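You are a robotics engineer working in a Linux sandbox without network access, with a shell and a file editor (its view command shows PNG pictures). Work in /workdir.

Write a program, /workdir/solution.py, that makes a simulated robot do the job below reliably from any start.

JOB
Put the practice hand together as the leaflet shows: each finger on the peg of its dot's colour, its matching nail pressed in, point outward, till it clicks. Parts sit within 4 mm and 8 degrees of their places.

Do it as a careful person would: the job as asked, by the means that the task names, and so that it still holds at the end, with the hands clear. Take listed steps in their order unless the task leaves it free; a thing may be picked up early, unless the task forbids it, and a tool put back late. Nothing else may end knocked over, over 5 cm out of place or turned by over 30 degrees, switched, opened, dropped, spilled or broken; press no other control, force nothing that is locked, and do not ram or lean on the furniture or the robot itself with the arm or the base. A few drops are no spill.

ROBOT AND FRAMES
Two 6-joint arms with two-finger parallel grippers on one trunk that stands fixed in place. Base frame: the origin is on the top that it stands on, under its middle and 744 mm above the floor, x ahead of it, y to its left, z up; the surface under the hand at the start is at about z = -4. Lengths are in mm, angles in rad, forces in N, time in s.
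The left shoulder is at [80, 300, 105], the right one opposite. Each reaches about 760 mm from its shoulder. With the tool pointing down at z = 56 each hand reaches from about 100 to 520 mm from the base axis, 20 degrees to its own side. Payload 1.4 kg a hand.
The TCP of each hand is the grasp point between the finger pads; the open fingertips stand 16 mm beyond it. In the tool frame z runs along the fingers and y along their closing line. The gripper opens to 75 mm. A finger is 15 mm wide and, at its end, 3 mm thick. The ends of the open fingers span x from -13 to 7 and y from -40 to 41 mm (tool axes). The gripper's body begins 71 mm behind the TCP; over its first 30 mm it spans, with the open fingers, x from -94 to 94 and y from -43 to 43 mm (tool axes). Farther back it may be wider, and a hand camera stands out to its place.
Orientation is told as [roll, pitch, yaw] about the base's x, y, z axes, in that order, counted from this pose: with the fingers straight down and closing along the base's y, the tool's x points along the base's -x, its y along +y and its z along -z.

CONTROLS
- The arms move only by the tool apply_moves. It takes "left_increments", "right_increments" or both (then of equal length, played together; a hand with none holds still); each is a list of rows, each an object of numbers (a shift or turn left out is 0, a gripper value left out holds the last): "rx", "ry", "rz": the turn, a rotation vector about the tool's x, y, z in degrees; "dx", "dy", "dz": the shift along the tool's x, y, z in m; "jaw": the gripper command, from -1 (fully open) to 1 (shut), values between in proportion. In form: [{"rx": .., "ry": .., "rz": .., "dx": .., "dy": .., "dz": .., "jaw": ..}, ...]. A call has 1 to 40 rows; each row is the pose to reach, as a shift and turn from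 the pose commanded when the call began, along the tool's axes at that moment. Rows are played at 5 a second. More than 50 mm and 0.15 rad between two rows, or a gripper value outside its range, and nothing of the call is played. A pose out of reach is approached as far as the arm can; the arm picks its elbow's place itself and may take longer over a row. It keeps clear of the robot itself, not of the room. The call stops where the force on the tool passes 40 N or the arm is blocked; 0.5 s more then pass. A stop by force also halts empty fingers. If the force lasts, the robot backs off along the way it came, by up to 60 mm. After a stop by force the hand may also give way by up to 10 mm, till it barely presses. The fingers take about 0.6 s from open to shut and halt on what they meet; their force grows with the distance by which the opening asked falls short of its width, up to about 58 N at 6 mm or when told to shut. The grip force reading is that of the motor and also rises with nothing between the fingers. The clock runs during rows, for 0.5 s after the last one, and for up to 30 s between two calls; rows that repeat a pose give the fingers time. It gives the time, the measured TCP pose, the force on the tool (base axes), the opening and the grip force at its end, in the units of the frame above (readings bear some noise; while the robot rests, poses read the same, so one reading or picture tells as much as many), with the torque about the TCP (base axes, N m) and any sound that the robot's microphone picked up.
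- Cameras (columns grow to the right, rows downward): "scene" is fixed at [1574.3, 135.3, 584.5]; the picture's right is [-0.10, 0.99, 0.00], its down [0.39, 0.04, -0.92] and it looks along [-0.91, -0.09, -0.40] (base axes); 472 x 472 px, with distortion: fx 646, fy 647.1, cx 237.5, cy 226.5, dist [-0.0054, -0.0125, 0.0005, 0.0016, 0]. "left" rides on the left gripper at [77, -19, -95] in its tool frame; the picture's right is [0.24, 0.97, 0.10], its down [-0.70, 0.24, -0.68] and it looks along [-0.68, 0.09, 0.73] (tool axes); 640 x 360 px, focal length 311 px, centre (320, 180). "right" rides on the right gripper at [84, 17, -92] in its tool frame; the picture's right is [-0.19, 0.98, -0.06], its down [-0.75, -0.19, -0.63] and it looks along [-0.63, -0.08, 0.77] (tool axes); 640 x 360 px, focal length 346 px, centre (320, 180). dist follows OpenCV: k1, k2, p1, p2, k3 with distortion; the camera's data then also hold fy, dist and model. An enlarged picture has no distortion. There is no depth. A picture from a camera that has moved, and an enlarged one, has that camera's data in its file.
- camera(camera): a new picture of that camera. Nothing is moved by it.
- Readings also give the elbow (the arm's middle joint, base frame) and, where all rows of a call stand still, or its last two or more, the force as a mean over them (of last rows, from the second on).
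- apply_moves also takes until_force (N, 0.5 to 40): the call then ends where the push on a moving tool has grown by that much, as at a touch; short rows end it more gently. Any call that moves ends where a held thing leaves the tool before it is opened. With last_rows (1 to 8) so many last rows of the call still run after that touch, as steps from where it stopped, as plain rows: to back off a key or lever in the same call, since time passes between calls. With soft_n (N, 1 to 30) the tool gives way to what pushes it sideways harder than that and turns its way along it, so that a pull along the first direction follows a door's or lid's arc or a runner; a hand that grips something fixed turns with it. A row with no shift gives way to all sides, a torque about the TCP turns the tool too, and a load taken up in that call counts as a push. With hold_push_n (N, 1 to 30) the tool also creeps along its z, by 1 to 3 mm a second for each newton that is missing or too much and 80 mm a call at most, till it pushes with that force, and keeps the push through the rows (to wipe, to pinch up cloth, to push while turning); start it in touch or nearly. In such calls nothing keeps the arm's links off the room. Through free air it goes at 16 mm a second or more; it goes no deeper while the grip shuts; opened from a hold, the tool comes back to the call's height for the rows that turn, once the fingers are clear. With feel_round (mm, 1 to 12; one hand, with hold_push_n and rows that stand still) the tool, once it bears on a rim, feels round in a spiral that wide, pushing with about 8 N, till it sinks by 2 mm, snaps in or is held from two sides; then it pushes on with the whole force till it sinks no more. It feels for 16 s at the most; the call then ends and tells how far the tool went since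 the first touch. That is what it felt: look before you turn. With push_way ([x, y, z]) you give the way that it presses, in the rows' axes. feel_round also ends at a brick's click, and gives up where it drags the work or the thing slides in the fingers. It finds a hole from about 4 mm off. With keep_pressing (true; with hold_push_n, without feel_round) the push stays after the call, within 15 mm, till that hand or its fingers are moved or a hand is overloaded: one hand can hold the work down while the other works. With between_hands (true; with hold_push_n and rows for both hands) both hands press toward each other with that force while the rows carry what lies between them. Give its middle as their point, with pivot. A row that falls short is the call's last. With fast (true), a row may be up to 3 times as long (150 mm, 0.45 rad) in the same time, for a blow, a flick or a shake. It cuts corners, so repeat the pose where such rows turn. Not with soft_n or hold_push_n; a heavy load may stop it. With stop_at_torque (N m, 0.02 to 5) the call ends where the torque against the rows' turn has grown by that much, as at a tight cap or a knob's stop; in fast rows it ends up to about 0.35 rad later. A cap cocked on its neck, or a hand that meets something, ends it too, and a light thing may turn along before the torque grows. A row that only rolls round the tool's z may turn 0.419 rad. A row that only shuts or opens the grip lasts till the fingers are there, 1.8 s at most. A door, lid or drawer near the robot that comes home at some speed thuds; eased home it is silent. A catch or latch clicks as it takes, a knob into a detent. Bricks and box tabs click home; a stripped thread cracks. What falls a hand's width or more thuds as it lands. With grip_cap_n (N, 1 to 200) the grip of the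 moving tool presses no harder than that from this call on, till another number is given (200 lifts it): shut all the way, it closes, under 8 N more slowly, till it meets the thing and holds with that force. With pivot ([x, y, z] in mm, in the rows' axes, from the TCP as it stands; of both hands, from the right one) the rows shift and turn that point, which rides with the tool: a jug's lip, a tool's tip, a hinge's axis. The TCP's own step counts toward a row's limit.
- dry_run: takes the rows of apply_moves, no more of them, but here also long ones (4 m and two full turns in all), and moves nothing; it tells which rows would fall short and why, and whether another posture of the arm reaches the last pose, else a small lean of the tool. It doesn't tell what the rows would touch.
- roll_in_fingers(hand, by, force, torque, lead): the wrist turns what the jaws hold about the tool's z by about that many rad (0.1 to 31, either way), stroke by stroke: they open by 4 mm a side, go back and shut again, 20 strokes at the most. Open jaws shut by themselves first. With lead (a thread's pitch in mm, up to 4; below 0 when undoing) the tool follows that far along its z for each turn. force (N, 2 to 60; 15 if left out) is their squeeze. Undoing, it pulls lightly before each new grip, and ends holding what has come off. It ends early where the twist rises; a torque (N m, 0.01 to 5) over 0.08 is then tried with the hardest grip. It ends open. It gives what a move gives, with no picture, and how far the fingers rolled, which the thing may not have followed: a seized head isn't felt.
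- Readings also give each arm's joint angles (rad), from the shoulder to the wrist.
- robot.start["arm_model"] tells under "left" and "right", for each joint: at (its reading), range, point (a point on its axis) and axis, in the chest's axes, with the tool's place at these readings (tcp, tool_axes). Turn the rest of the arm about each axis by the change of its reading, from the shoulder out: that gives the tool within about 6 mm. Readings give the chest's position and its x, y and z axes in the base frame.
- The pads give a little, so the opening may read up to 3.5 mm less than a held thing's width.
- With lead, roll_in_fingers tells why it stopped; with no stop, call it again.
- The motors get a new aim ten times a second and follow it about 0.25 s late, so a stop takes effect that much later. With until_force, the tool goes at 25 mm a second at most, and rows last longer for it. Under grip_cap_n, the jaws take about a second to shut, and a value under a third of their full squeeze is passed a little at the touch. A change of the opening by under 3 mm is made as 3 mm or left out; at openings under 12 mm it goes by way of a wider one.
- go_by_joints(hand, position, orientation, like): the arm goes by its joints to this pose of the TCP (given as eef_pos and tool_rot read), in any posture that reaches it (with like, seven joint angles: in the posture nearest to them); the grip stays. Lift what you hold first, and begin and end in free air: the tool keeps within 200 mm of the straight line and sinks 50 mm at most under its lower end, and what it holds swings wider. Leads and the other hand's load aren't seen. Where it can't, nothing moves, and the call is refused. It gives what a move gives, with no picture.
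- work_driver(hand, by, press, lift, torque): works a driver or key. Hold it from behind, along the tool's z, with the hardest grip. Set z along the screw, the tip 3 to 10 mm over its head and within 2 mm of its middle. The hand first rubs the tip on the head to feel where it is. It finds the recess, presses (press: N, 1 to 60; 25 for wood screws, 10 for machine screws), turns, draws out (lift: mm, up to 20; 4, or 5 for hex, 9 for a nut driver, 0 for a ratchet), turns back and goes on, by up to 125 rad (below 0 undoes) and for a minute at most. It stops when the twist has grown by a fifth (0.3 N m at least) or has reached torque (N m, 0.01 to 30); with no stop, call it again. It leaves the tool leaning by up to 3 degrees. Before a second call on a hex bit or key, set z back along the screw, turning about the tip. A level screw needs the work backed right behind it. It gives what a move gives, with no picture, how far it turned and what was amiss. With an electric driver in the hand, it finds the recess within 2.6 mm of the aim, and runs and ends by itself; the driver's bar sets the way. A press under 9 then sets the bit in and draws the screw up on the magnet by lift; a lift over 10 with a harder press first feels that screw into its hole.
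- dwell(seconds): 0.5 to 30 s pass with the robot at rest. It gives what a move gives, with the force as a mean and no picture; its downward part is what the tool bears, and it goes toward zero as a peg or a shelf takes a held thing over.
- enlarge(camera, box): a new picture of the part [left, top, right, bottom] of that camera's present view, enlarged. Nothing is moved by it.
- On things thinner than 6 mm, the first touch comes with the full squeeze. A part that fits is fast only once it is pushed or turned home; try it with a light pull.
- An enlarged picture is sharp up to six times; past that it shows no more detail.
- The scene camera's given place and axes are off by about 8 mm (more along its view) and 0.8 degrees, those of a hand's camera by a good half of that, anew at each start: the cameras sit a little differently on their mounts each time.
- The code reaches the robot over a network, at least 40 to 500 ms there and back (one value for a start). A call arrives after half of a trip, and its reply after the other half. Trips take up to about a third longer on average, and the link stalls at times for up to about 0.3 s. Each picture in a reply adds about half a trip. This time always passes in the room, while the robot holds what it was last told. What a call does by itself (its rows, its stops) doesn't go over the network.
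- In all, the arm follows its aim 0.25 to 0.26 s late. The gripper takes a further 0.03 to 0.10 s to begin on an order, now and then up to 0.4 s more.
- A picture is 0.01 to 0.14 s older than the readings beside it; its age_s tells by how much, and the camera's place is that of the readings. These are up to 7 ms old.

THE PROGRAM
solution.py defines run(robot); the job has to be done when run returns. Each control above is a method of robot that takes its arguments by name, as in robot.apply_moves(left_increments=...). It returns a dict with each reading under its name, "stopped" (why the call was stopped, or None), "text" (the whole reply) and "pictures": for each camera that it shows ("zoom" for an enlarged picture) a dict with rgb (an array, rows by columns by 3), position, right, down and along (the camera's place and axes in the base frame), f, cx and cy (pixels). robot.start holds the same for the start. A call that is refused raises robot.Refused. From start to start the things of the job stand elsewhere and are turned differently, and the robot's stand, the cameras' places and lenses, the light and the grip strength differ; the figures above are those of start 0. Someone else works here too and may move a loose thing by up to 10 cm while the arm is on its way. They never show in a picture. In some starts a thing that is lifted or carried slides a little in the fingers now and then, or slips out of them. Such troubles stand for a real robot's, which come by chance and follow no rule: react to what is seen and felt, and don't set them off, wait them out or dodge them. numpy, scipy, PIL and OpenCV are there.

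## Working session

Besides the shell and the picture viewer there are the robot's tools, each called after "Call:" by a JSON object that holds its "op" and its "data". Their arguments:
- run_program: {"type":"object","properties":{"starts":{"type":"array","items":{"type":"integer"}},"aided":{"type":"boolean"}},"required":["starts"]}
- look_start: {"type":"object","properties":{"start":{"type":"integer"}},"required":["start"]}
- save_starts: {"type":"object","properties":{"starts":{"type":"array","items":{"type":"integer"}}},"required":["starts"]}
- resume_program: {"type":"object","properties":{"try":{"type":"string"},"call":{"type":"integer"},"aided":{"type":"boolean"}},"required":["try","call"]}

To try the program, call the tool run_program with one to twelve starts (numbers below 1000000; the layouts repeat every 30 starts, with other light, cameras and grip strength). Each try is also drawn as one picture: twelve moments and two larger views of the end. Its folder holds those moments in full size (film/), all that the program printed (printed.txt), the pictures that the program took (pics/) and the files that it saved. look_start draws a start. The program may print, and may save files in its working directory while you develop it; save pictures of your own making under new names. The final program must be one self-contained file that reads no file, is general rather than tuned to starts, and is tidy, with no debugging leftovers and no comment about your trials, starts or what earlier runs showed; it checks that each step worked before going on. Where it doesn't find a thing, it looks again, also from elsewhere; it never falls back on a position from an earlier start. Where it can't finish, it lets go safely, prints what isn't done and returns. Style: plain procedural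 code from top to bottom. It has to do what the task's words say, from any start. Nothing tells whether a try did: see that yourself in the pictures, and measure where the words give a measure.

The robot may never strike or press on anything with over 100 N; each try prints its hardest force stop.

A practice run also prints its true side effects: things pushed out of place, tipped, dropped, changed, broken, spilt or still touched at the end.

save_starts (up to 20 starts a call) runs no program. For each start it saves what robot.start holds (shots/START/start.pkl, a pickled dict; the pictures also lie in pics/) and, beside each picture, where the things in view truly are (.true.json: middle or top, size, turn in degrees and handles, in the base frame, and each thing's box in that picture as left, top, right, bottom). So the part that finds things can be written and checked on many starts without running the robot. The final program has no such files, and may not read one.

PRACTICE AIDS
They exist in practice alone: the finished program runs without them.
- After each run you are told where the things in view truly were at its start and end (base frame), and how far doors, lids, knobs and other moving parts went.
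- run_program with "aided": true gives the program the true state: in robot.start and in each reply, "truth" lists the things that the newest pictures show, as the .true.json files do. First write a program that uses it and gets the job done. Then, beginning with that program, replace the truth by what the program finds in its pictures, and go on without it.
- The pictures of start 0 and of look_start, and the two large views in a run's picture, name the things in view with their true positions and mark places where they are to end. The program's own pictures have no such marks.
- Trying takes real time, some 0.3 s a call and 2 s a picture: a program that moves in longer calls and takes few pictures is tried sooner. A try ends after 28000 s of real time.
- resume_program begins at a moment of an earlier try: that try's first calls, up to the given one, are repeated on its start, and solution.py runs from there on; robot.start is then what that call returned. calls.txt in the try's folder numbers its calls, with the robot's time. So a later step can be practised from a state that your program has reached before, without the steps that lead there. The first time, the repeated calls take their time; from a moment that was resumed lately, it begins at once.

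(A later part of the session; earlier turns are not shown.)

```bash
cd /workdir/dev; cat core/50_room.py core/55_move.py core/60_plan.py
```

```text
# ---------------------------------------------------------------- keeping clear

TALLEST = 285  # till the leaflet is found, the hands stay above this height
GRIPPER = np.array([(x, y, -85, 16) for x in (-80, -55, -30, -5) for y in (-30, 0, 30)]
                   + [(-44, 0, -120, 38), (-44, 0, -165, 42)])  # balls: x, y, z, radius
ROUGH_HAND = np.vstack([GRIPPER, (0, 0, -25, 50), (70, 0, -100, 45)])


def jaw_points(opening):
    """Points on both faces of both jaws, closest together at the tips."""
    cuts = jaw_cuts(opening)
    share = np.interp(np.linspace(0, 1, 15) ** 1.7 * 82, JAW_TIP - cuts[0, :, 0, 2], range(len(JAW)))
    low, part = share.astype(int), (share % 1)[:, None, None]
    cuts = cuts[:, low] * (1 - part) + cuts[:, low + 1] * part
    return np.linspace(cuts[:, :, ::2], cuts[:, :, 1::2], 7).reshape(-1, 3)


@functools.lru_cache(None)
def corners_of(name):
    return np.vstack([piece['corners'] for piece in SHAPES[name][1]])


@functools.lru_cache(None)
def skin_of(name):
    return np.unique(np.vstack([piece['corners'] for piece in SHAPES[name][0]]), axis=0)


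def seat_pose(name):
    parent, local = seat_of(name)
    return rigid(place_of(parent) @ local)


def middle_of(name):
    return (corners_of(name).min(0) + corners_of(name).max(0)) / 2


def held_by(hand):
    return next((name for name in THINGS if THINGS[name]['parent'] == hand), None)


def hand_balls(hand, opening):
    """Balls that fill a hand, in the tool frame."""
    points, stalk = jaw_points(opening), np.linspace(ARMS[hand]['mount'][:3, 3], (-10, 0, -135), 5)
    heels = [(-85, side * (opening / 2 + 15), -62, 20) for side in (-1, 1)]
    return np.vstack([np.c_[points, np.maximum(-0.2 * points[:, 2] - 1, 0)], np.c_[stalk, [19] * 5], heels, GRIPPER])


def present_balls(hand):
    """Balls that fill a hand as it is now, and the part that it holds."""
    name, balls = held_by(hand), hand_balls(hand, ARMS[hand]['opening'])
    if name is None:
        return balls
    skin = moved(local_pose(name), skin_of(name) * size_of(name))
    return np.vstack([balls, np.c_[skin, np.zeros(len(skin))]])


def placed(T, balls):
    return np.c_[moved(T, balls[:, :3]), balls[:, 3]]


def apart(balls, others):
    return (cdist(balls[:, :3], others[:, :3]) - balls[:, 3:] - others[:, 3]).min()


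def arm_balls(hand, q, balls, first=2):
    """The balls of a hand and of its arm from a joint outward, in the world."""
    tool, points, _ = true_skeleton(hand, q)
    links = np.linspace(points[first:4], points[first + 1:5], 6)[2:].reshape(-1, 3)
    return np.vstack([placed(tool, balls), np.c_[links, [45] * len(links)]])


def surroundings(hand, without=(), parked=True):
    """What a hand has to keep clear of: the faces of convex pieces, and the other arm's balls."""
    fixed = [block((50, 50, 0), (42, 42, 75)), block((29, 29, 0), (29, 29, 1000))]
    for arm in ARMS.values():
        foot = arm['foot'] * [1, 1, 0]
        fixed += [block((42, 105, 0), (42, 105, 30)) + foot, block((50, 50, 0), (50, 50, 150)) + foot]
    if 'leaflet' in THINGS:  # it stands with its back to a wall
        fixed.append(moved(place_of('leaflet') @ at(0, 285), block((1000, 200, 0), (1000, 200, 1000))))
    faces = [solid(corners, 'black')['faces'] for corners in fixed]
    for name in THINGS:
        if name not in without and carriers(name)[-1] not in HANDS:
            T = place_of(name)
            faces += [piece['faces'] @ np.linalg.inv(T) * np.linalg.norm(T[:3, 0]) for piece in SHAPES[name][1]]
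    other = other_hand(hand)
    balls = arm_balls(other, ARMS[other]['rest' if parked else 'q'], ROUGH_HAND, 1)
    starts = np.cumsum([0] + [len(piece) for piece in faces[:-1]])
    return dict(faces=np.vstack(faces), starts=starts, balls=balls, floor=BELIEF['floor'])


def gap(room, balls):
    """The least distance from some balls to the surroundings."""
    heights = room['faces'][:, :3] @ balls[:, :3].T + room['faces'][:, 3:]
    gaps = np.vstack([np.maximum.reduceat(heights, room['starts']), balls[:, 2] - room['floor']])
    return min((gaps - balls[:, 3]).min(), apart(room['balls'], balls) - 25)


def clearance(hand, q, room, balls):
    return gap(room, arm_balls(hand, q, balls))


def beyond_work(balls):
    """How far some balls stand out of the part of the table that the robot and the things take up."""
    taken = [arm['foot'][:2] + (x, y) for arm in ARMS.values() for x in (-40, 400) for y in (-40, 40)]
    sides = ConvexHull(taken + BELIEF['table']).equations
    return (balls[:, :2] @ sides[:, :2].T + sides[:, 2] + balls[:, 3:]).max()


def between(hand, a, b, length=34.0, angle=0.125):
    """Postures from a to b, so close that the tool goes no more than a length and an angle."""
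    tools = [skeleton(ARMS[hand], q)[0] for q in np.linspace(a, b, 9)]
    count = 8 * np.max([how_far(A, B) / (length, angle) for A, B in zip(tools, tools[1:])])
    return list(np.linspace(a, b, int(count) + 2)[1:])


def route(hand, goal):
    """The corners of a free way through the joints to a posture."""
    arm, room, balls = ARMS[hand], surroundings(hand, parked=False), present_balls(hand)
    ends = [arm['q'], goal]
    tools = [true_skeleton(hand, q)[0] for q in ends]
    gaps = [clearance(hand, q, room, balls) for q in ends]
    ways = [[]]
    for lift in (25, 60, 110):
        over = [reach(hand, at(z=lift) @ tool) for tool in tools]
        ways += [way for way in (over[:1], over[1:], over) if all(q is not None for q in way)]
    for lift in (0.2, 0.45, 0.8):
        over = [np.maximum(q - [0, lift, 0, 0, 0, 0], arm['range'][:, 0] + 0.05) for q in ends]
        ways += [over[:1], over[1:], over]
    ways += [[np.r_[q[0], arm['rest'][1:4], q[4:]] for q in ends], [arm['rest']]]
    for spread in np.linspace(0.15, 0.7, 150):
        near = np.linspace(*ends, 5)[[1, 3]] + CHANCE.normal(0, spread, (2, 6))
        ways.append(list(np.clip(near, arm['range'][:, 0] + 0.05, arm['range'][:, 1] - 0.05)))
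    for wanted in (20, 8):
        for way in ways:
            corners = [ends[0]] + way + [goal]
            steps = (q for a, b in zip(corners, corners[1:]) for q in between(hand, a, b, 14, 0.1))
            if all(clearance(hand, q, room, balls) >= min(wanted, *(
                    g - 1 + 1.5 * wanted * abs(q - end).max() for g, end in zip(gaps, ends))) for q in steps):
                return corners[1:]
    raise RuntimeError('no free way for the %s hand' % hand)


def best_posture(hand, costs, *arguments):
    """Search at random for the posture whose costs add up to the least. Gives it and that sum."""
    low, high = (ARMS[hand]['range'] + [0.08, -0.08]).T
    best, least = ARMS[hand]['q'], np.inf
    for spread in np.r_[np.zeros(1500), np.geomspace(0.5, 0.02, 1500)]:
        q = np.clip(CHANCE.normal(best, spread), low, high) if spread else CHANCE.uniform(low, high)
        for total in itertools.accumulate(costs(hand, q, *arguments)):
            if total >= least:
                break
        else:
            best, least = q, total
    return best, least
# ---------------------------------------------------------------- moving

STIFFNESS = np.array([80.0, 80, 80, 10, 10, 10])  # N m per rad of each joint
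LAG = np.array([0, 0.004, 0.005, -0.0055, 0, 0])  # rad by which each joint mostly rests short
EMPTY = 1.0  # shut jaws that read less hold nothing


def listen(reply):
    SOUNDS.extend(re.findall('snap|pop', str(reply.get('heard'))))
    return reply


def note(reply):
    for hand, arm in ARMS.items():
        arm.update(q=posture(arm, read_tool(reply, hand), stretch=True), opening=reply[hand + '_grip_width'])
    return listen(reply)


def take_command(robot, hand):
    """Rows count from the arm's command. Where the robot may have changed that, make it the present pose."""
    arm = ARMS[hand]
    tool, command = (skeleton(arm, arm[key])[0] @ DOWN for key in ('q', 'command'))
    if arm['halted'] or (how_far(command, tool) > (9, 0.022)).any():
        arm.update(command=arm['q'], halted=False)
        note(robot.go_by_joints(hand=hand, position=tool[:3, 3].tolist(),
                                orientation=Rotation.from_matrix(tool[:3, :3]).as_euler('xyz').tolist()))


def play(robot, hand, postures, opening=None, **options):
    """Command one posture after the other, and the jaws' opening. Gives the last reply."""
    arm = ARMS[hand]
    for first in range(0, len(postures), 24):
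        back, rows = np.linalg.inv(skeleton(arm, arm['command'])[0]), []
        for q in postures[first:first + 24]:
            d = untwist(back @ skeleton(arm, q)[0])
            rows.append(dict(zip(('dx', 'dy', 'dz', 'rx', 'ry', 'rz'), np.r_[d[:3] / 1000, np.degrees(d[3:])].tolist())))
            if opening is not None:
                rows[-1]['jaw'] = float(1 - 2 * opening / 75)
        reply = note(robot.apply_moves(**{hand + '_increments': rows}, **options))
        arm['command'] = q
        if reply['stopped'] or opening is None and 'out of reach' in reply['text']:
            arm.update(command=arm['q'], halted=True)
            raise RuntimeError('the %s arm stopped: %s' % (hand, reply['stopped'] or 'out of reach'))
    return reply


def go(robot, hand, goal):
    """Go to a posture by a free way."""
    postures = [ARMS[hand]['command']]
    for corner in route(hand, goal):
        postures += between(hand, postures[-1], corner) + [corner]
    play(robot, hand, postures[1:])


def park(robot, hand):
    if abs(ARMS[hand]['q'] - ARMS[hand]['rest']).max() > 0.1:
        go(robot, hand, ARMS[hand]['rest'])


def travel(robot, hand, goal):
    park(robot, other_hand(hand))
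    go(robot, hand, goal)


def set_jaws(robot, hand, opening, **options):
    return play(robot, hand, [ARMS[hand]['command']] * 2, opening, **options)


def read_arms(start):
    for hand, outward in zip(HANDS, (0.2, -0.2)):
        rest = np.array([outward, -0.25, 0.95, 1.55, 0, 0])
        ARMS[hand] = dict(describe_arm(start, hand), rest=rest, command=rest, lag=LAG, way_out=None, halted=False)
    note(start)


def raise_arms(robot):
    """Let each camera see its own jaws, and raise its arm in an upright plane."""
    for hand, arm in ARMS.items():
        measure(take_view(robot, hand), [hand])
        set_jaws(robot, hand, 18)
        high = np.r_[arm['q'][0], arm['rest'][1:]]
        play(robot, hand, between(hand, arm['command'], high) + between(hand, high, arm['rest']))
# ---------------------------------------------------------------- choosing grips
# A grip is the tool's pose on a part; a hold is a hand with a grip.

HOVER = 40  # mm above a part or its seat, from where a hand looks and goes straight down
STAND_OFF = 80  # mm from a part in the other hand, from where a hand goes straight in
PITCHES = np.r_[np.arange(-5, 6) * 0.14, np.outer((-1, 1), (0.77, 0.83, 0.87, 0.91, 0.95)).ravel()]


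def span(name, grip):
    """How wide a part is between the jaws of a grip."""
    colour, sort = name.split()
    box = np.array((2 * FINGER[colour][1], 33, FINGER_TOP) if sort == 'finger' else (2 * NAIL[colour], 20, 14.6))
    x, y, z = size_of(name) * box * grip[:3, 1]
    return min((np.hypot(x, z) + abs(y)) / (1.001 - grip[1, 1] ** 2), 67)


def grip_cost(name, grip):
    """How badly a grip serves: it should be square to the part, from above, and near a finger's socket."""
    roll = abs(np.arctan2(grip[0, 2], -grip[2, 2]))
    askew = abs(roll - np.round(roll / (np.pi / 2)) * np.pi / 2) + 1.2 * abs(grip[1, 1])
    off = (moved(grip, (0, 0, 11))[1] + (15 if name.endswith('finger') else 2.5)) / 10
    return 4 * np.arcsin(grip[1, 2]) ** 2 + 4 * askew + 3 * (roll > np.pi / 4) + min(off ** 2, 3)


def grips(name, up=UP):
    """Ways to hold a part whose axes have this way up, roughly the best first: their cost, and the grip."""
    colour, sort = name.split()
    size, face = size_of(name), turn(1, np.round(np.arctan2(up[0], up[2] + 0.2) / (np.pi / 2)) * np.pi / 2)
    if sort == 'finger':
        places = [(-14, 10.5), (-22, 10), (3, 10.5), (8, 10.5), (28 - FINGER[colour][0], 7)]
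        skews, sides, sole = np.arange(-3, 4) * 0.26, np.arange(-3, 4) * 0.18, 3.0
    else:
        places, skews, sides, sole = [(-2.5, 7.3), (-15.5, 6.8)], (-0.3, 0, 0.3), np.arange(-4, 5) * 0.18, 0.6
    tools, floor = np.eye(4)[None], (skin_of(name) @ up).min() * size + sole
    for choices in ([at(0, y * size, z * size) @ face for y, z in places], [turn(2, angle) for angle in skews],
                    [turn(1, angle) for angle in sides], [turn(0, angle) for angle in PITCHES],
                    [at(yaw=way * np.pi / 2) @ DOWN @ at(z=-JAW_TIP) for way in (-1, 1)]):
        tools = (tools[:, None] @ np.array(choices)).reshape(-1, 4, 4)
    for tool in sorted(tools, key=lambda tool: grip_cost(name, tool)):
        shut, wide = (moved(tool, jaw_cuts(opening)[:, 0]) for opening in (15, span(name, tool) + 8))
        bite = ((moved(tool, (0, 0, JAW_TIP)) - shut) @ face[:3, 2]).max(1).min()
        wanted = 7.5 if sort == 'finger' else 4 if abs(face[0, 2]) > 0.5 else max(0.8 + 3 * abs(tool[1, 2]), 1.2)
        sink, fall = -tool[:3, 2] @ face[:3, 2], max(-tool[:3, 2] @ up, 0.1)
        depth = min((wanted - bite) / sink, ((wide @ up).min() - floor) / fall, 6)
        if fall > 0.4 and bite + depth * sink > (-3.5 if sort == 'finger' else -0.6 if up[2] > 0.9 else -2):
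            yield grip_cost(name, tool), tool @ at(z=depth)


def tries(tool):
    """How often a hand has gone for this pose before. A similar one counts half."""
    return sum((abs(tool - other) < k * np.array([1, 1, 1, 60])).all() for other in TRIED for k in (0.05, 0.4)) / 2


def trouble(hand, tool, room, opening, spare):
    """How awkward it is to come straight down to a pose: 0 if not at all, inf if it cannot be done."""
    q = reach(hand, tool, 0.06)
    high = None if q is None else reach(hand, at(z=HOVER) @ tool, 0.06)
    if high is None:
        return np.inf
    balls = hand_balls(hand, opening)
    free = min(clearance(hand, q, room, balls), clearance(hand, high, room, balls) - 3)
    slack = abs(q[:, None] - ARMS[hand]['range']).min()
    return np.inf if free < -1 else max(spare - free, 0) + 3 * max(-free, 0) + 4 * max(0.2 - slack, 0) + 0.7 * tries(tool)


def seating(name, hand, grip, room):
    """How awkward it is to seat a part with a hold."""
    cost = grip_cost(name, grip)
    return cost + trouble(hand, seat_pose(name) @ grip, room, span(name, grip) + 2, 0.5) if cost < 2.6 else np.inf


def seatings(name):
    """The three best holds for seating a part, and the cost above which it pays to change to them."""
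    rooms, best = {hand: surroundings(hand, riders(name)) for hand in HANDS}, [(np.inf,)] * 3
    for cost, grip in grips(name):
        if cost > min(best[-1][0], 2.6):
            break
        best += [(seating(name, hand, grip, rooms[hand]), hand, grip) for hand in HANDS]
        best = sorted(best, key=lambda option: option[0])[:3]
    if best[0][0] == np.inf:
        raise RuntimeError("no hand can reach the %s's seat" % name)
    return [option[1:] for option in best if option[0] < np.inf], best[0][0] + (1 if name.endswith('finger') else 2)


def catches(name):
    """The grips by which a hand takes a part from the other: from above, or a pinch of a nail's point."""
    square = [grip for cost, grip in itertools.takewhile(lambda option: option[0] < 3.4, grips(name))
              if abs(grip[0, 1]) > 0.999 and abs(grip[1, 2]) < 0.45 and (cost < 1 or name.endswith('finger'))]
    point = at(0, -12 * size_of(name), 6.8 * size_of(name)) @ turn(0, np.pi / 2)
    return square + [point @ DOWN @ at(z=-JAW_TIP, yaw=yaw) for yaw in (0, np.pi) if name.endswith('nail')]


def side_by_side(name, hand, grip, catch):
    """Is there room on a part for one hand with a grip and the other with a catch?"""
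    hands = ((hand, grip), (other_hand(hand), catch))
    return apart(*(placed(tool, np.vstack([hand_balls(owner, span(name, tool) + more) for more in (-4, 2, 8)]))
                   for owner, tool in hands)) > 2.5


def best_pick(name):
    """The hold by which to pick a part up, with a view to what has to follow."""
    here, detour, offers = rigid(place_of(name)), seatings(name)[1], catches(name)
    without = riders(name) + ['holder'] * (THINGS[name]['parent'] == 'holder')
    rooms, best, least = {hand: surroundings(hand, without) for hand in HANDS}, None, np.inf
    for cost, grip in grips(name, here[2, :3]):
        if cost + min(cost, detour) > least or best and cost > best[0] + 1.5:
            break
        for hand in HANDS:
            total = cost + trouble(hand, here @ grip, rooms[hand], span(name, grip) + 8, 2.5)
            if total < least:
                total += min(seating(name, hand, grip, rooms[hand]), detour)
            if total < least and here[2, 2] < 0.9:
                total += 0 if any(side_by_side(name, hand, grip, catch) for catch in offers) else 3
            if total < least:
                best, least = (cost, hand, grip), total
    if best is None:
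        miss(name, 'no hand can take the %s')
    return best[1:]


def free_spot(name, lie, holds):
    """A pose for a part on the bare table between the things that suits all these holds, or None."""
    rooms = {hand: surroundings(hand) for hand in HANDS}
    taken = [arm['foot'][:2] for arm in ARMS.values()] + BELIEF['table']
    sides, things = ConvexHull(taken).equations, dict(rooms[holds[0][0]], floor=-np.inf)
    spots = CHANCE.uniform(np.min(taken, axis=0), np.max(taken, axis=0), (1500, 2))
    spots = spots[(spots @ sides[:, :2].T + sides[:, 2]).max(1) < -40]
    cost = sum((np.linalg.norm(spots - ARMS[hand]['foot'][:2], axis=1) - 340) ** 2 / 100 for hand, _ in holds)
    cost += 0.1 * np.linalg.norm(spots - place_of(name)[:2, 3], axis=1)
    corners = np.c_[corners_of(name), np.zeros(len(corners_of(name)))]
    poses = (at(x, y, 0, CHANCE.uniform(-np.pi, np.pi)) @ lie for x, y in spots[np.argsort(cost)])
    for T in itertools.islice((T for T in poses if gap(things, placed(T, corners)) > 35), 150):
        if all(trouble(hand, T @ grip, rooms[hand], span(name, grip) + 8, 0.3) < 0.2 for hand, grip in holds):
            return T
    return None


def meeting_costs(giver, q, grip, catch, rooms):
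    """A little for the height, and far more for joints near their ends and for too little room."""
    spot, taker = skeleton(ARMS[giver], q)[0] @ np.linalg.inv(grip), other_hand(giver)
    yield (spot[2, 3] / 500) ** 2 + max(abs(spot[1, 3]) - 200, 0) / 200
    postures = []
    for back, (hand, tool) in itertools.product((0, STAND_OFF), ((giver, grip), (taker, catch))):
        arm, tool = ARMS[hand], spot @ tool @ at(z=-back)
        q = posture(arm, tool, stretch=True)
        yield 10 * np.maximum(0.22 + (arm['range'] - q[:, None]) * [1, -1], 0).sum() + max(0.5 - q[2], 0)
        yield np.linalg.norm((skeleton(arm, q)[0] - tool)[:3, 3]) / 20 if q[2] < 0.1 else 0
        postures.append((hand, q))
    bodies = [arm_balls(hand, q, ROUGH_HAND) for hand, q in postures]
    yield max(20 - apart(bodies[0][-8:], bodies[1]), 20 - apart(bodies[0], bodies[1][-8:]), 0) / 10
    for (hand, _), body in zip(postures, bodies):
        body = np.vstack([body, (*spot[:3, 3], 70)])
        yield max(40 - gap(rooms[hand], body), beyond_work(body) - 85, 0) / 15


def meeting(giver, grip, catch):
    """A pose for a part in the air in which one hand can give it to the other, or None."""
    rooms = {hand: surroundings(hand) for hand in HANDS}
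    q, cost = best_posture(giver, meeting_costs, grip, catch, rooms)
    return skeleton(ARMS[giver], q)[0] @ np.linalg.inv(grip) if cost < 1 else None
```

```bash
cd /workdir/dev; cat core/70_look.py core/80_work.py core/90_run.py
```

```text
# ---------------------------------------------------------------- looking

SPOTS = np.array([(x, y, 0.0) for x in range(-20, 821, 40) for y in range(-640, 641, 40)])  # all within reach


def close_view(robot, hand, places):
    """A view from where the hand is, sharpest around some places."""
    view = take_view(robot, hand)
    enlarge_on(robot, view, places, 12)
    return view


def outline_of(name):
    return moved(place_of(name), corners_of(name))


def nearest_hand(place):
    return min(HANDS, key=lambda hand: np.linalg.norm(ARMS[hand]['foot'] - place))


def overlooked(view, camera):
    """How likely a thing at each spot is to be overlooked in a view from this camera pose."""
    seen = (SPOTS - camera[:3, 3]) @ camera[:3, :3]
    hidden = kinds_at(view, pixels(view['pictures'][0], seen)[None])[0] == HIDDEN
    return np.where(hidden, 1, np.minimum(0.35 + (np.linalg.norm(seen, axis=1) / 1000) ** 4, 1))


def left_to_see(near, radius):
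    """Each spot's share of what is left to see in the neighbourhood of a place."""
    weights = BELIEF['unseen'] / (1 + (np.linalg.norm(SPOTS - near, axis=1) / radius) ** 6)
    return weights / weights.sum()


def lookout(near):
    """The spot at which to look next. It counts as partly seen from now on, even if it cannot be seen."""
    around = cdist(SPOTS, SPOTS) < 150
    best = np.argmax(around @ left_to_see(near, 255))
    BELIEF['unseen'][around[best]] *= 0.9
    return SPOTS[best]


def view_costs(hand, q, target, distance, blank, weights, here, room, balls):
    camera = skeleton(ARMS[hand], q)[0] @ ARMS[hand]['mount']
    sight = target - camera[:3, 3]
    yield 8 * (1 - unit(sight) @ camera[:3, :3] @ [0, -0.14, 0.99]) + 2 * (1 + unit(sight)[2])
    yield 5 * np.log(np.linalg.norm(sight) / distance) ** 2 + (np.linalg.norm(camera[:3, 3] - here) < distance / 4)
    yield 0.05 * abs(q - ARMS[hand]['q']).max() + 0.1 * q[4] ** 2 + 2.5 * weights @ overlooked(blank, camera)
    body, line = arm_balls(hand, q, balls), np.c_[np.linspace(camera[:3, 3], target, 20), np.zeros(20)]
    yield not BELIEF['floor'] and gap(room, line[:14]) < 5
    yield 0 if gap(room, body) > 25 and beyond_work(body) < 100 else np.inf


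def vantage(hand, target, distance):
    """A new posture from which the hand's camera looks past the jaws and down at a place as well as it can."""
    blank = dict(hand=hand, pictures=[ARMS[hand]['lens']])
    blank['kinds'] = blot_out(blank, np.zeros(ARMS[hand]['lens']['size'][::-1], np.uint8), [hand], KIND, 7)
    weights, here = left_to_see(target, distance / 3), (place_of(hand) @ ARMS[hand]['mount'])[:3, 3]
    return best_posture(hand, view_costs, target, distance, blank, weights, here,
                        surroundings(hand), present_balls(hand))[0]


def look_around(robot, hand, target, distance, names):
    """Look at a place from a new side. Gives the names of the things that were seen."""
    if not held_by(hand) and ARMS[hand]['opening'] < 70 and not BELIEF['floor']:
        set_jaws(robot, hand, 75)
    travel(robot, hand, vantage(hand, np.array(target, float), distance))
    view, seen = overview(robot, hand), []
    BELIEF['unseen'] *= overlooked(view, camera_pose(view))
    for name in names:
        if carriers(name)[-1] in HANDS:
            continue
        if (name not in MISSING and doubt_of(view, name) < 12 and measure(view, [name])
                or (name in MISSING or name not in DONE) and find(view, name)):
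            seen.append(name)
            if MISSING.pop(name, None) is not None:
                front = corners_of(name)[:, 1] < (0 if name == 'leaflet' else np.inf)
                BELIEF['table'] += list(outline_of(name)[front, :2])
    return seen


def survey(robot):
    """Find the things from high above, then let each arm take its bearings on the board."""
    wanted, sightings = NAMES[:-len(COLOURS)], dict.fromkeys(HANDS, 0)
    for hand in sorted(HANDS * 2) * 4:
        complete = all(name in THINGS for name in wanted)
        if sightings[hand] < 4 or not complete:
            target = place_of('board')[:3, 3] if complete else lookout((360, ARMS[hand]['foot'][1] / 3, 0))
            sightings[hand] += len(look_around(robot, hand, target, 520, wanted))
    if 'board' not in THINGS:
        raise RuntimeError('the board is nowhere to be seen')
    BELIEF['floor'] = 0
    for hand, distance in itertools.product(HANDS[::-1], (340, 260)):
        BELIEF['unseen'][:] = 1
        look_around(robot, hand, place_of('board')[:3, 3], distance, wanted)


def miss(name, why='the %s is not where it was'):
    MISSING.setdefault(name, 0)
    raise RuntimeError(why % name)


def look_for(robot, name):
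    """Look once more for a missing thing: first where it was believed, then ever farther around that."""
    count, clues = MISSING[name], [name] + ['holder'] * name.endswith('nail') + ['board']
    last = next(place_of(other)[:3, 3] for other in clues if other in THINGS)
    if count == 0:
        BELIEF['unseen'][:] = 1
    MISSING[name] += 1
    target = last if count < 3 else lookout(last)
    hand = nearest_hand(CHANCE.normal(target, 100 * min(count, 2)))
    names = sorted(NAMES, key=lambda other: other in PARTS and other in MISSING)
    look_around(robot, hand, target, (260, 340, 220, 400)[count % 4], names)
# ---------------------------------------------------------------- picking up and setting down

IN_JAWS = [.2, .1, .2, .005, .005, .005]  # how far a held part creeps between two looks
ON_PEG = {4: 7, 11: 2.5, 18: 1.5}  # N -> mm: a finger that stays higher at this push stands on top of its peg


def aim(hand, tool):
    q = reach(hand, tool, 0.015)
    if q is None:
        raise RuntimeError("a place is out of the %s arm's reach" % hand)
    return q


def approach(robot, hand, goal):
    """Go to hover over a pose."""
    TRIED.append(goal)
    travel(robot, hand, aim(hand, at(z=HOVER) @ goal))
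    ARMS[hand]['way_out'] = HOVER * UP


def close_in(robot, hand, goal, distances, within=np.inf):
    """Come straight toward a pose in steps, each making up for what the joints lagged in the last.

    The last step is repeated till the jaws' tips are within so many mm in x, y and z.
    """
    arm = ARMS[hand]
    for distance in distances + distances[-1:] * 4:
        tool = at(*distance * unit(arm['way_out'])) @ goal
        play(robot, hand, between(hand, arm['command'], aim(hand, tool) + arm['lag'], 10))
        arm['lag'] = np.clip(0.4 * arm['lag'] + 0.6 * (arm['command'] - arm['q']), -0.025, 0.025)
        error = np.linalg.norm(moved(place_of(hand) - tool, (0, 0, JAW_TIP)) / within)
        if distance == distances[-1] and error < 1:
            return
    if error > 3:
        raise RuntimeError('something is in the way of the %s hand' % hand)


def press(robot, hand, goal, place, force):
    """Push straight down at a place, with the tool at a pose. Gives how far off that place it stays."""
    arm, q = ARMS[hand], aim(hand, goal)
    lean = force * weight_torque(*true_skeleton(hand, q)[1:], place) / STIFFNESS
    steps = between(hand, arm['command'], q + arm['lag'] + lean, 3 + force / 4)
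    play(robot, hand, steps + steps[-1:])
    return moved(place_of(hand) @ np.linalg.inv(goal), place) - place


def withdraw(robot, hand):
    """Back straight out, the way that the hand has come in."""
    arm = ARMS[hand]
    way = HOVER * UP if arm['way_out'] is None else arm['way_out']
    steps = (reach(hand, at(*shift) @ place_of(hand), 0.01) for shift in np.linspace(8 * unit(way), way, 6))
    steps = [q + LAG for q in itertools.takewhile(lambda q: q is not None, steps)]
    arm.update(way_out=None, lag=LAG)
    if steps:
        play(robot, hand, between(hand, arm['command'], steps[0], 12) + steps[1:])
    take_command(robot, hand)


def grip_on(name):
    return np.linalg.inv(local_pose(name))


def check_hold(robot, hand, name):
    """Measure how a part sits in the jaws, in which it may have slid or rolled."""
    view, before = close_view(robot, hand, outline_of(name)), outline_of(name)
    loosen(name, IN_JAWS)
    if not measure(view, [name], least=0.7) or abs(outline_of(name) - before).max() > 1.5:
        if not choose(sharpen(view), name, places_in_jaws(name)):
            miss(name, 'the %s does not show in the jaws')


def grasp(robot, hand, name, grip, doubt, within):
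    """From close by: look at a part, close in on it, and shut the jaws."""
    for distances, tolerance in (((HOVER - 10, 24, 18), np.inf), ((9, 4, 0), within)):
        loosen(name, doubt)
        if not measure(close_view(robot, hand, outline_of(name)), [name], least=min(enough(name), 0.55)):
            miss(name)
        if stands_in_seat(name):
            raise RuntimeError('the %s stands in its seat already' % name)
        close_in(robot, hand, rigid(place_of(name)) @ grip, distances, tolerance)
    set_jaws(robot, hand, 0)
    if ARMS[hand]['opening'] < EMPTY:
        miss(name, 'the jaws have missed the %s')
    put(name, hand, np.linalg.solve(place_of(hand), rigid(place_of(name))), [1, 1, 1, .1, .05, .05])


def pick(robot, name, hand, grip):
    set_jaws(robot, hand, span(name, grip) + 8)
    approach(robot, hand, rigid(place_of(name)) @ grip)
    grasp(robot, hand, name, grip, [1.5, 1.5, 0, 0, 0, .03], (1.4, 1.4, 0.6) if name.endswith('nail') else 1.8)
    withdraw(robot, hand)
    check_hold(robot, hand, name)


def set_down(robot, name, hand, spot):
    approach(robot, hand, spot @ grip_on(name))
    if name not in MISSING:
        check_hold(robot, hand, name)
    goal, opening = spot @ grip_on(name), ARMS[hand]['opening']
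    close_in(robot, hand, goal, (16, 7, 2), 2.5)
    press(robot, hand, goal, goal[:3, 3], 1)
    set_jaws(robot, hand, opening + 9)
    put(name, None, spot, [2, 2, .3, .02, .02, .05])
    withdraw(robot, hand)
    if not measure(close_view(robot, hand, outline_of(name)), [name], least=0.75):
        miss(name)


def put_aside(robot, name, hand):
    """Lay a held part on the bare table, as nearly upright as the grip allows."""
    grip, upright = grip_on(name), lies(name, None)[0]
    x, y, z = (upright @ grip)[:3, 2]
    for share in np.linspace(0, 1, 9):
        lie = turn(0, -share * np.arcsin(y)) @ turn(1, share * np.arctan2(x, -z)) @ upright
        balls = placed(lie @ grip, hand_balls(hand, span(name, grip) + 8))
        sole = moved(lie, skin_of(name) * size_of(name))[:, 2].min()
        fall = max(sole - (balls[:, 2] - balls[:, 3]).min() + 1, 0)
        spot = free_spot(name, at(z=fall - sole) @ lie, [(hand, grip)]) if fall < 6 or share == 1 else None
        if spot is not None:
            return set_down(robot, name, hand, spot)
    raise RuntimeError('there is no room to set the %s down' % name)


def hand_over(robot, name, giver, catch, spot):
    taker = other_hand(giver)
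    set_jaws(robot, taker, span(name, catch) + 8)
    travel(robot, giver, aim(giver, spot @ grip_on(name)))
    check_hold(robot, giver, name)
    if not side_by_side(name, giver, grip_on(name), catch):
        raise RuntimeError('the %s has slid in the jaws' % name)
    goal = rigid(place_of(name)) @ catch
    go(robot, taker, aim(taker, goal @ at(z=-STAND_OFF)))
    ARMS[taker]['way_out'] = -STAND_OFF * goal[:3, 2]
    close_in(robot, taker, goal, (60, HOVER))
    grasp(robot, taker, name, catch, [1.5, 1.5, 1.5, .02, .02, .02], 0.9)
    set_jaws(robot, giver, ARMS[giver]['opening'] + 10)
    ARMS[taker]['way_out'], ARMS[giver]['way_out'] = None, -STAND_OFF * place_of(giver)[:3, 2]
    withdraw(robot, giver)
    check_hold(robot, taker, name)


def change_grip(robot, name, hand, goals):
    """Get a held part nearer to one of some holds: set it down upright, or give it to the other hand."""
    grip, taker = grip_on(name), other_hand(hand)
    for holds in [[(hand, grip), goal] for goal in goals] + [[(hand, grip)]] if grip[2, 2] < -0.5 else []:
        spot = free_spot(name, lies(name, None)[0], holds)
        if spot is not None:
            return set_down(robot, name, hand, spot)
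    room = surroundings(taker)
    offers = sorted(catches(name), key=lambda catch: min(seating(name, taker, catch, room), grip_cost(name, catch) + 2))
    for catch in itertools.islice((catch for catch in offers if side_by_side(name, hand, grip, catch)), 6):
        spot = meeting(hand, grip, catch)
        if spot is not None:
            return hand_over(robot, name, hand, catch, spot)
    return put_aside(robot, name, hand)


# ---------------------------------------------------------------- fitting

def seat_error(name):
    """How far a part is shifted and turned from its seat."""
    if THINGS[name]['parent'] in HANDS:
        return np.full(6, np.inf)
    return abs(untwist(np.linalg.solve(seat_pose(name), rigid(place_of(name)))))


def stands_in_seat(name):
    return (seat_error(name) < [3, 3.5, 9, .35, .3, .15]).all()


def sits_home(name):
    return (seat_error(name) < [2.5, 2.5, 2.2, .1, .1, .1]).all()


def clicks():
    return SOUNDS.count('snap') - SOUNDS.count('pop')


def look_at_board(robot, hand, name):
    """Measure a part together with the board and all on it, which may have been nudged."""
    for other in {name, *riders('board')}:
        play_in_seat = [.2, .2, .1, .002, .02, .01] if 'finger' in other else [.1, .1, .1, .005, .005, .005]
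        loosen(other, {None: [1, 1, 0, 0, 0, .01], hand: IN_JAWS}.get(THINGS[other]['parent'], play_in_seat))
    view = close_view(robot, hand, np.vstack([outline_of(name), seat_pose(name)[:3, 3]]))
    seen = measure(view, dict.fromkeys([name] + riders('board')))
    if seat_of(name)[0] not in seen:
        MISSING.setdefault('board', 0)
        miss(seat_of(name)[0])
    if name not in seen and name != held_by(hand):
        miss(name)


def press_in(robot, hand, name, goal):
    """Press harder and harder till a finger is down or a nail clicks, and ease off.

    A nail that has been pressed may be wedged in its slot, so it is left there even if it stays high.
    """
    nail, before, seat = name.endswith('nail'), clicks(), seat_pose(name)[:3, 3]
    for force in (0, 4, 11, 18, 24, 29):
        x, y, height = press(robot, hand, goal, seat, force)
        beside = force == 0 and height > 3 and np.hypot(x, y) > 1.8 if nail else height > ON_PEG.get(force, np.inf)
        if held_by(hand) and beside:
            raise RuntimeError('the %s has not gone into its seat' % name)
        home = clicks() > before if nail else force > 4 and height < 0.5
        if home or held_by(hand) and force >= (18 if height > 3 else 24):
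            break
    press(robot, hand, goal, seat, 1)


def confirm(robot, hand, name):
    """Leave a part in its seat and see that it is home. A nail must have clicked."""
    withdraw(robot, hand)
    set_jaws(robot, hand, 50)
    put(name, *seat_of(name), [.7, .7, 1, .02, .03, .03])
    look_at_board(robot, hand, name)
    if not (clicks() > sum(part.endswith('nail') for part in DONE) if name.endswith('nail') else sits_home(name)):
        raise RuntimeError('the %s is not home yet' % name)
    DONE.add(name)
    TRIED.clear()


def insert(robot, name, hand):
    nail, goal = name.endswith('nail'), seat_pose(name) @ grip_on(name)
    rim = size_of(name) * (TAB_LENGTH if nail else PEG_HEIGHT)
    stray = at(*CHANCE.normal(0, min(0.25 * tries(goal), 1), 2))
    approach(robot, hand, goal)
    check_hold(robot, hand, name)
    for heights, within in (((rim + 16, rim + 10), np.inf), ((rim + 6, rim + 3, rim + 1), (0.6, 0.6, 3))):
        look_at_board(robot, hand, name)
        goal = stray @ seat_pose(name) @ grip_on(name)
        close_in(robot, hand, goal, heights, within)
    press_in(robot, hand, name, goal)
    set_jaws(robot, hand, ARMS[hand]['opening'] + (8 if nail else 4.5))
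    put(name, *seat_of(name), IN_JAWS)
    confirm(robot, hand, name)


def push_home(robot, name, hand, grip):
    """Press from above on a part that stands in its seat but is not home."""
    top = size_of(name) * np.array([0, -1, NAIL_TOP if name.endswith('nail') else FINGER_TOP - 1])
    tool = at(*top - moved(grip, (0, 0, JAW_TIP))) @ grip
    set_jaws(robot, hand, 50)
    approach(robot, hand, seat_pose(name) @ tool)
    look_at_board(robot, hand, name)
    set_jaws(robot, hand, 3)
    goal, proud = seat_pose(name) @ tool, seat_error(name)[2]
    close_in(robot, hand, goal, (proud + 14, proud + 7, proud + 3), (0.8, 0.8, 3))
    press_in(robot, hand, name, goal)
    confirm(robot, hand, name)
# ---------------------------------------------------------------- the job

PATIENCE = 60  # for each part: a step uses one of it, a step that goes wrong four


def recover(robot):
    """After a step went wrong: note what has slipped out of the hands, and back them out."""
    for hand, arm in ARMS.items():
        name = held_by(hand)
        if name and arm['opening'] < EMPTY:
            put(name, None, at(*place_of(name)[:2, 3]), ON_TABLE)
            MISSING.setdefault(name, 0)
        if arm['halted'] or arm['way_out'] is not None:
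            withdraw(robot, hand)
        take_command(robot, hand)


def attempt(robot, step, *arguments):
    """Take a step, and tell whether it worked."""
    try:
        recover(robot)
        step(robot, *arguments)
    except (RuntimeError, robot.Refused) as setback:
        print(setback)
        return False
    return True


def persist(robot, step):
    return any(attempt(robot, step) for _ in range(4))


def advance(robot, name):
    """Take the next step that brings a part nearer to its seat."""
    for hand in HANDS:
        if held_by(hand) in MISSING or held_by(hand) not in (None, name):
            return put_aside(robot, held_by(hand), hand)
    for needed in ('board', seat_of(name)[0], name):
        if needed in MISSING:
            return look_for(robot, needed)
    hand, (holds, detour) = THINGS[name]['parent'], seatings(name)
    if stands_in_seat(name):
        return push_home(robot, name, *holds[0])
    if hand not in HANDS:
        return pick(robot, name, *best_pick(name))
    if seating(name, hand, grip_on(name), surroundings(hand)) < detour + 0.7:
        return insert(robot, name, hand)
    return change_grip(robot, name, hand, holds)


def inspect(robot):
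    """Look the finished hand over, and take back what does not show in its seat."""
    for name in PARTS:
        loosen(name, [.5, .5, 1.5, .02, .02, .02] if name.endswith('finger') else IN_JAWS)
    middle = np.mean([seat_pose(name)[:3, 3] for name in PARTS], axis=0)
    unseen, BELIEF['unseen'][:] = set(PARTS), 1
    for distance in (230, 260, 300):
        if unseen:
            unseen -= set(look_around(robot, nearest_hand(middle), middle, distance, ['board'] + PARTS))
    DONE.difference_update(name for name in PARTS if name in unseen or not sits_home(name))


def assemble(robot):
    """Fit the parts in the leaflet's order, each till it is done or the patience with it ends."""
    patience = dict.fromkeys(PARTS, PATIENCE)
    while len(DONE) < len(PARTS):
        name = next(part for part in PARTS if part not in DONE)
        if patience[name] <= 0:
            return False
        patience[name] -= 1 if attempt(robot, advance, name) else 4
        DONE.difference_update([part for part in DONE if not stands_in_seat(part)])
    return True


def stand_back(robot):
    for hand in HANDS:
        if held_by(hand):
            put_aside(robot, held_by(hand), hand)
    for hand in HANDS:
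        park(robot, hand)


def run(robot):
    begin_belief()
    read_arms(robot.start)
    if persist(robot, raise_arms) and persist(robot, survey):
        for _ in range(3):
            if not assemble(robot) or attempt(robot, inspect) and len(DONE) == len(PARTS):
                break
    if not persist(robot, stand_back):
        print('Not done: the hands are not clear.')
    if len(DONE) < len(PARTS):
        print('Not done:', ', '.join(name for name in PARTS if name not in DONE))
    else:
        print('The practice hand is together.')
```

```bash
cd /workdir/dev; cat core/45_search.py
```

```text
# ---------------------------------------------------------------- finding things by their colours

ALIKE = {'jaw': 'black', 'dim': 'black', 'white': 'grey', 'slot': 'skin'}
KIND = np.array([PAINTS.index(ALIKE.get(paint, paint)) for paint in PAINTS])
VIVID, HIDDEN = [PAINTS.index(colour) for colour in COLOURS], len(PAINTS)
DULL = [PAINTS.index(paint) for paint in ('table', 'black', 'jaw', 'grey', 'dim', 'white')]
ON_TABLE, FALLEN = [60, 60, .2, .002, .002, .3], [60, 60, .5, .05, .1, .3]  # how unsure a new find's pose is
FLOORS = {None: 0.0, 'board': PLATE_TOP, 'holder': 5.1}  # what a part may lie on, and its height
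# A thing is looked for at patches of one paint: their middles on the thing, and their areas in mm2.
MARKS = {'board': [(-14, 57, 35)], 'holder': [(0, 0, 5)], 'leaflet': [on_leaflet(126, 70), on_leaflet(-20, 70)]}
AREAS = {'board': (3000, 20000), 'holder': (5000, 30000), 'leaflet': (400, 8000),
         'finger': (500, 6000), 'nail': (60, 1200)}


def sharpen(view):
    """Join a view's enlarged pictures into one large picture with the colours of the whole."""
    whole = view['pictures'][0]
    large = dict(f=3 * whole['f'], middle=3 * whole['middle'] + 1, size=3 * whole['size'])
    rgb = cv2.resize(whole['rgb'], None, fx=3, fy=3)
    large['rgb'] = rgb.copy()
    for tile in view['pictures'][1:]:
        zoom = large['f'] / tile['f']
        paste = np.c_[zoom * np.eye(2), large['middle'] - zoom * tile['middle']]
        part, cover = (cv2.warpAffine(image, paste, rgb.shape[1::-1])
                       for image in (tile['rgb'], np.full(tile['rgb'].shape[:2], 255, np.uint8)))
        part, inside = part[cover == 255], cover == 255
        large['rgb'][inside] = np.minimum(part * np.median((rgb[inside] + 1.0) / (part + 1.0), axis=0), 255)
    view['pictures'] = [large]
    view['kinds'] = kinds_seen(view)
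    return view


def nearest_tone(tone, known):
    return np.argmax(tone @ known.T - (known ** 2).sum(1) / 2, axis=-1)


def kinds_seen(view):
    """The kind of paint that each pixel shows, in the light that the table tells. The jaws hide some.

    Colours are told by their hue, which holds in shade too, and dull paints also by their brightness.
    """
    picture = view['pictures'][0]
    tone = tones(cv2.GaussianBlur(picture['rgb'], (0, 0), 1.0))
    some, table = tone[::8, ::8].reshape(-1, 3), TONE[0]
    for _ in range(4):
        table = np.average(some, 0, np.exp(-(((some - table) / [.1, .07, .3]) ** 2).sum(1)) + 1e-9)
    glossy = tones(np.array([PAINT[colour] for colour in COLOURS]) * 0.8 + 62)
    known = np.vstack([TONE, glossy]) + np.float32((table - TONE[0]) * [.5, .3, 1])
    known[0] = table
    kinds = np.r_[KIND, VIVID][nearest_tone(tone[..., :2], known[:, :2])]
    kinds = np.where(np.isin(kinds, DULL), KIND[DULL][nearest_tone(tone, known[DULL])], kinds)
    return blot_out(view, kinds.astype(np.uint8), HANDS, KIND)


def blot_out(view, kinds, names, which, border=1):
    """A copy of a view's kinds of paint in which the pieces of some kinds of these things are hidden."""
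    picture, cover = view['pictures'][0], np.zeros_like(kinds)
    for _, piece, _, uv, depth in pieces_shown(picture, scene_of(view, names)):
        if KIND[piece['paint']] in which:
            hull = cv2.convexHull(np.clip(uv, -20000, 20000).astype(np.int32))
            cv2.fillConvexPoly(cover, hull, 1)
            cv2.polylines(cover, [hull], True, 1, int(2 * border * picture['f'] / max(depth.mean(), 100)) + 1)
    return np.where((cover > 0) & np.isin(kinds, which), HIDDEN, kinds).astype(np.uint8)


def kinds_at(view, uv):
    return cv2.remap(view['kinds'], uv.astype(np.float32), None, cv2.INTER_NEAREST, borderValue=HIDDEN)


def overview(robot, hand):
    """A view that is sharp all over, for finding things."""
    view = take_view(robot, hand)
    measure(view, [hand])
    size = view['pictures'][0]['size']
    for tile in itertools.product((1, 3, 5), repeat=2):
        enlarge(robot, view, size * tile / 6, size[1] / 6)
    return sharpen(view)


def telling(name, kinds):
    """The kinds of paint as they count for finding a thing: to a part, black and grey are just ground."""
    return kinds * ~np.isin(kinds, [PAINTS.index('black'), PAINTS.index('grey')]) if name in PARTS else kinds


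def pattern(name, lie):
    """Points on and around a thing that lies like this, seen from above, and their kinds of paint."""
    lens, above = dict(f=2000, middle=np.full(2, 500), size=np.full(2, 1000)), DOWN @ at(z=-2000)
    bodies = [(SHAPES[name][0], above @ lie)]
    bodies += [(SHAPES[other][0], above @ lie @ np.linalg.solve(place_of(name), place_of(other)))
               for other in riders(name) if other != name]
    corners = pixels(lens, moved(above @ lie, corners_of(name)))
    step = max(np.ptp(corners, axis=0).max() / 90, 1)
    grid = np.stack(np.meshgrid(*map(np.arange, corners.min(0) - 12 * step, corners.max(0) + 12 * step, [step] * 2)), -1)
    paint, owner, depth = first_hits(lens, grid.reshape(-1, 2), pieces_shown(lens, bodies))
    points = moved(np.linalg.inv(above), rays(lens, grid.reshape(-1, 2)) * np.minimum(depth, 2000)[:, None])
    away = cv2.distanceTransform((owner < 0).astype(np.uint8).reshape(grid.shape[:2]), cv2.DIST_L2, 3).ravel()
    kinds = telling(name, KIND[paint])
    groups = np.where(np.isin(kinds, VIVID), VIVID[0], kinds)
    usable = (owner >= 0) | ((away > 5 / step) & (away < 5 / step + 5) & (name != 'leaflet'))
    members = [np.flatnonzero(usable & (groups == group)) for group in np.unique(groups)]
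    picks = [CHANCE.choice(group, 80) for group in members if len(group) * step ** 2 > 40]
    return points[picks, :], kinds[np.array(picks)]


def likeness(view, points, kinds, spots):
    """How well a pattern fits a view at each of some spots: x, y, z, yaw and size."""
    flat = (points[..., 0] + 1j * points[..., 1]).ravel() * np.exp(1j * spots[:, 3:4])
    world = np.stack([flat.real, flat.imag, points[..., 2].ravel() + 0 * flat.real], -1) * spots[:, None, 4:]
    uv = pixels(view['pictures'][0], moved(np.linalg.inv(camera_pose(view)), world + spots[:, None, :3]))
    seen = kinds_at(view, uv).reshape(-1, *kinds.shape)
    shares = (seen == kinds).mean(2) / np.maximum((seen != HIDDEN).mean(2), 0.6)
    return (shares + 0.05).prod(1) ** (1 / len(kinds)) - 0.05


def blobs(view, name, kind, areas):
    """The patches of a kind of paint that may be this thing: their pixel and what lies under them."""
    picture, camera = view['pictures'][0], camera_pose(view)
    mask = cv2.morphologyEx((view['kinds'] == kind).astype(np.uint8), cv2.MORPH_OPEN, np.ones((3, 3)))
    _, _, stats, middles = cv2.connectedComponentsWithStats(mask)
    fall = np.maximum(-rays(picture, middles) @ camera[2, :3], 0.01)
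    area = stats[:, cv2.CC_STAT_AREA] * (camera[2, 3] / picture['f']) ** 2 / fall ** 3
    middles = middles[(area > areas[0]) & (area < areas[1])]
    large = [other for other in THINGS if other not in PARTS and name in PARTS]
    plates = [(pieces[:1], T) for pieces, T in scene_of(view, large)]
    under = [(large + [None])[owner] for owner in first_hits(picture, middles, pieces_shown(picture, plates))[1]]
    return [(middle, floor) for middle, floor in zip(middles, under) if floor in FLOORS]


def best_spot(view, model, spots, spread):
    """Breed spots from those where a pattern fits best. Gives the best one and how well it fits."""
    for shrink in (1, 1, 1, 0.8, 0.6, 0.4, 0.3, 0.2, 0):
        scores = likeness(view, *model, spots)
        best = spots[np.argsort(-scores)[:5]]
        spots = np.vstack([best, CHANCE.normal(np.repeat(best, 20, axis=0), spread * shrink)])
        if scores.max() < 0.5 - 0.4 * shrink:
            break
    return best[0], scores.max()


def lies(name, parent):
    """The poses in which a thing may rest on a top, or lean on what stands there, the usual one first."""
    if name not in PARTS:
        return [np.eye(4)]
    if name.endswith('finger'):
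        tumbles = [turn(1, quarters * np.pi / 2) for quarters in range(4)]
    else:
        tumbles = [turn(0, 0.26)] + [turn(1, roll) for roll in (np.pi, 0.72, -0.72, np.pi / 2, -np.pi / 2)]
        tumbles += [turn(0, pitch) for pitch in (0.6, 0.95, -0.5) if parent]
    rests = [at(z=-moved(T, skin_of(name))[:, 2].min()) @ T for T in tumbles]
    return [at(z=STAND_FLOOR - FLOORS[parent])] * (parent == 'holder') + rests


def likely_places(view, name, fallen):
    """Where a view may show a thing, the likeliest first: what it lies on, its pose, and how unsure that is."""
    colour, sort = name.split()[0], name.split()[-1]
    camera, size = camera_pose(view), size_of(name)
    spread = np.array([4, 4, 0, 0.1, 0.01] if name in PARTS else [14, 14, 0, 0.1, 0.02])
    kind = PAINTS.index({'nail': colour, 'holder': 'grey'}.get(sort, 'skin'))
    view = dict(view, kinds=telling(name, view['kinds']))
    if fallen:
        known = [other for other in THINGS if not MISSING.keys() & carriers(other)]
        view['kinds'] = blot_out(view, view['kinds'], known, [kind, PAINTS.index('skin')], 2)
    patches, places = blobs(view, name, kind, AREAS[sort]), []
    for parent in dict.fromkeys(floor for _, floor in patches):
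        for number, lie in enumerate(lies(name, parent)[:None if fallen else 1]):
            model, marks = pattern(name, lie), moved(lie, MARKS.get(name) or [middle_of(name)])
            doubt = np.multiply(FALLEN, [1, 1, 6, 3, 3, 1]) if fallen and parent else FALLEN if number else ON_TABLE
            for middle in (middle for middle, floor in patches if floor == parent):
                way, spots = camera[:3, :3] @ rays(view['pictures'][0], middle[None])[0], []
                for mark, yaw in itertools.product(marks, np.arange(36) * np.pi / 18):
                    mark = moved(at(z=FLOORS[parent], yaw=yaw), mark) * size
                    x, y, _ = camera[:3, 3] + way * (mark[2] - camera[2, 3]) / way[2] - mark
                    spots.append([x, y, FLOORS[parent] * size, yaw, size])
                spot, score = best_spot(view, model, np.array(spots), spread)
                for flip in (0, np.pi) if name in PARTS else (0,):
                    T = at(*spot[:4]) @ scaled(size) @ at(*marks[0], flip) @ at(*-marks[0]) @ lie
                    places.append((score, parent, T, doubt))
    least = 0.45 if fallen else 0.7 if name == 'holder' else 0.58
    places = sorted((place for place in places if place[0] > least), key=lambda place: -place[0])
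    places = [place[1:] for place in places[:20 if fallen else 6]]
    if fallen and seat_of(name)[0] in THINGS:
        places[:0] = [(seat_of(name)[0], seat_pose(name) @ at(z=z) @ scaled(size), [.5, .5, 2, tilt, tilt / 2, .03])
                      for z, tilt in ((0, .04), (3, .15))]
    return places


def places_in_jaws(name):
    """How a held part may sit now: as believed, or squared up between the jaws, by its width or its height."""
    hand, local = THINGS[name]['parent'], local_pose(name)
    middle, along = moved(local, middle_of(name) * size_of(name) + 2.5 * UP * name.endswith('nail')), local[:3, 1]
    pivot = middle + along * (along @ ((0, 0, 11) - middle))
    poses = [local]
    for axis in np.vstack([local[:3, ::2].T, -local[:3, ::2].T]):
        if axis[1] > 0.3:
            square = unit(np.cross(axis, (0, 1, 0)) + 1e-9) * np.arccos(min(axis[1], 1))
            poses += [twist([*pivot * (1, 0, 1), 0, swing, 0]) @ twist([0, 0, 0, *square]) @ at(*-pivot) @ local
                      for swing in (0, -0.35, 0.35)]
    slid = [(hand, place_of(hand) @ T @ scaled(size_of(name)), [4, .7, 4, .1, .15, .08]) for T in poses]
    return [(hand, place_of(name), None)] + slid


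def misfit(view, name, x):
    """How much of a part shows the wrong colour. A finger that has rolled over has to show whole."""
    picture, bodies = view['pictures'][0], scene_of(view, dict.fromkeys([name, *THINGS]), x)
    corners = pixels(picture, moved(bodies[0][1], corners_of(name)))
    uv = np.stack(np.meshgrid(*np.linspace(corners.min(0), corners.max(0), 90).T), -1)
    paint, owner, _ = first_hits(picture, uv.reshape(-1, 2), pieces_shown(picture, bodies))
    seen, colour = kinds_at(view, uv).ravel(), PAINTS.index(name.split()[0])
    wrong = ((paint == colour) != (seen == colour)) * (5 if name.endswith('finger') else 2)
    wrong += 10 * (np.isin(seen, VIVID) & (seen != colour))
    wrong[seen == HIDDEN] = 4 * (name.endswith('finger') and rigid(place_of(name, x))[2, 2] < 0.8)
    return wrong[owner == 0].sum() / max(((owner == 0) & (seen != HIDDEN)).sum(), 1)


def choose(view, name, places):
    """Fit a thing to a view from each of some places, and believe the best fit if it is good enough.

    A place without a spread refines the present belief. A later place has to fit clearly better.
    """
    belief, things = dict(BELIEF), dict(THINGS)
    best = -np.inf, belief, things
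    for parent, T, spread in places:
        BELIEF.update(x=belief['x'].copy(), cov=belief['cov'].copy())
        local = rigid(np.linalg.solve(place_of(parent), T) if parent else T)
        if spread is not None:
            put(name, parent, local, spread)
        guess = BELIEF['x'].copy()
        guess[BELIEF['slot'][name]] = untwist(np.linalg.solve(THINGS[name]['local'], local))
        x, cov, shares = fit(view, [name], 5 if name in PARTS else 20, guess)
        share = shares.get(name, 0) - 0.05 * (spread is not None)
        wrong = misfit(view, name, x) if name in PARTS and parent not in HANDS else 0
        another = name.endswith('finger') and wrong > 0.3
        if share > max(enough(name), best[0] + wrong + 0.01) and not another:
            best = share - wrong, dict(x=x, cov=cov), dict(THINGS)
        THINGS.clear()
        THINGS.update(things)
    BELIEF.update(best[1])
    THINGS.update(best[2])
    return best[2] is not things


def find(view, name):
    """Look for a thing all over a view. A part that has gone missing may lie any way up."""
    if name in MISSING:
        fallen = name in PARTS and (name in THINGS or MISSING[name] > 3)
        return choose(view, name, likely_places(view, name, fallen))
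    places = []
    for parent, T, spread in likely_places(view, name, False):
        shifts = np.linalg.norm(moved(T - place_of(name), corners_of(name)), axis=1)
        unmoved = parent == THINGS[name]['parent'] and shifts.max() < doubt_of(view, name) + 3
        if np.linalg.norm((T - place_of(name))[:3, 3]) < 250:
            places.append((parent, T, None if unmoved else spread))
    return choose(view, name, places)
```

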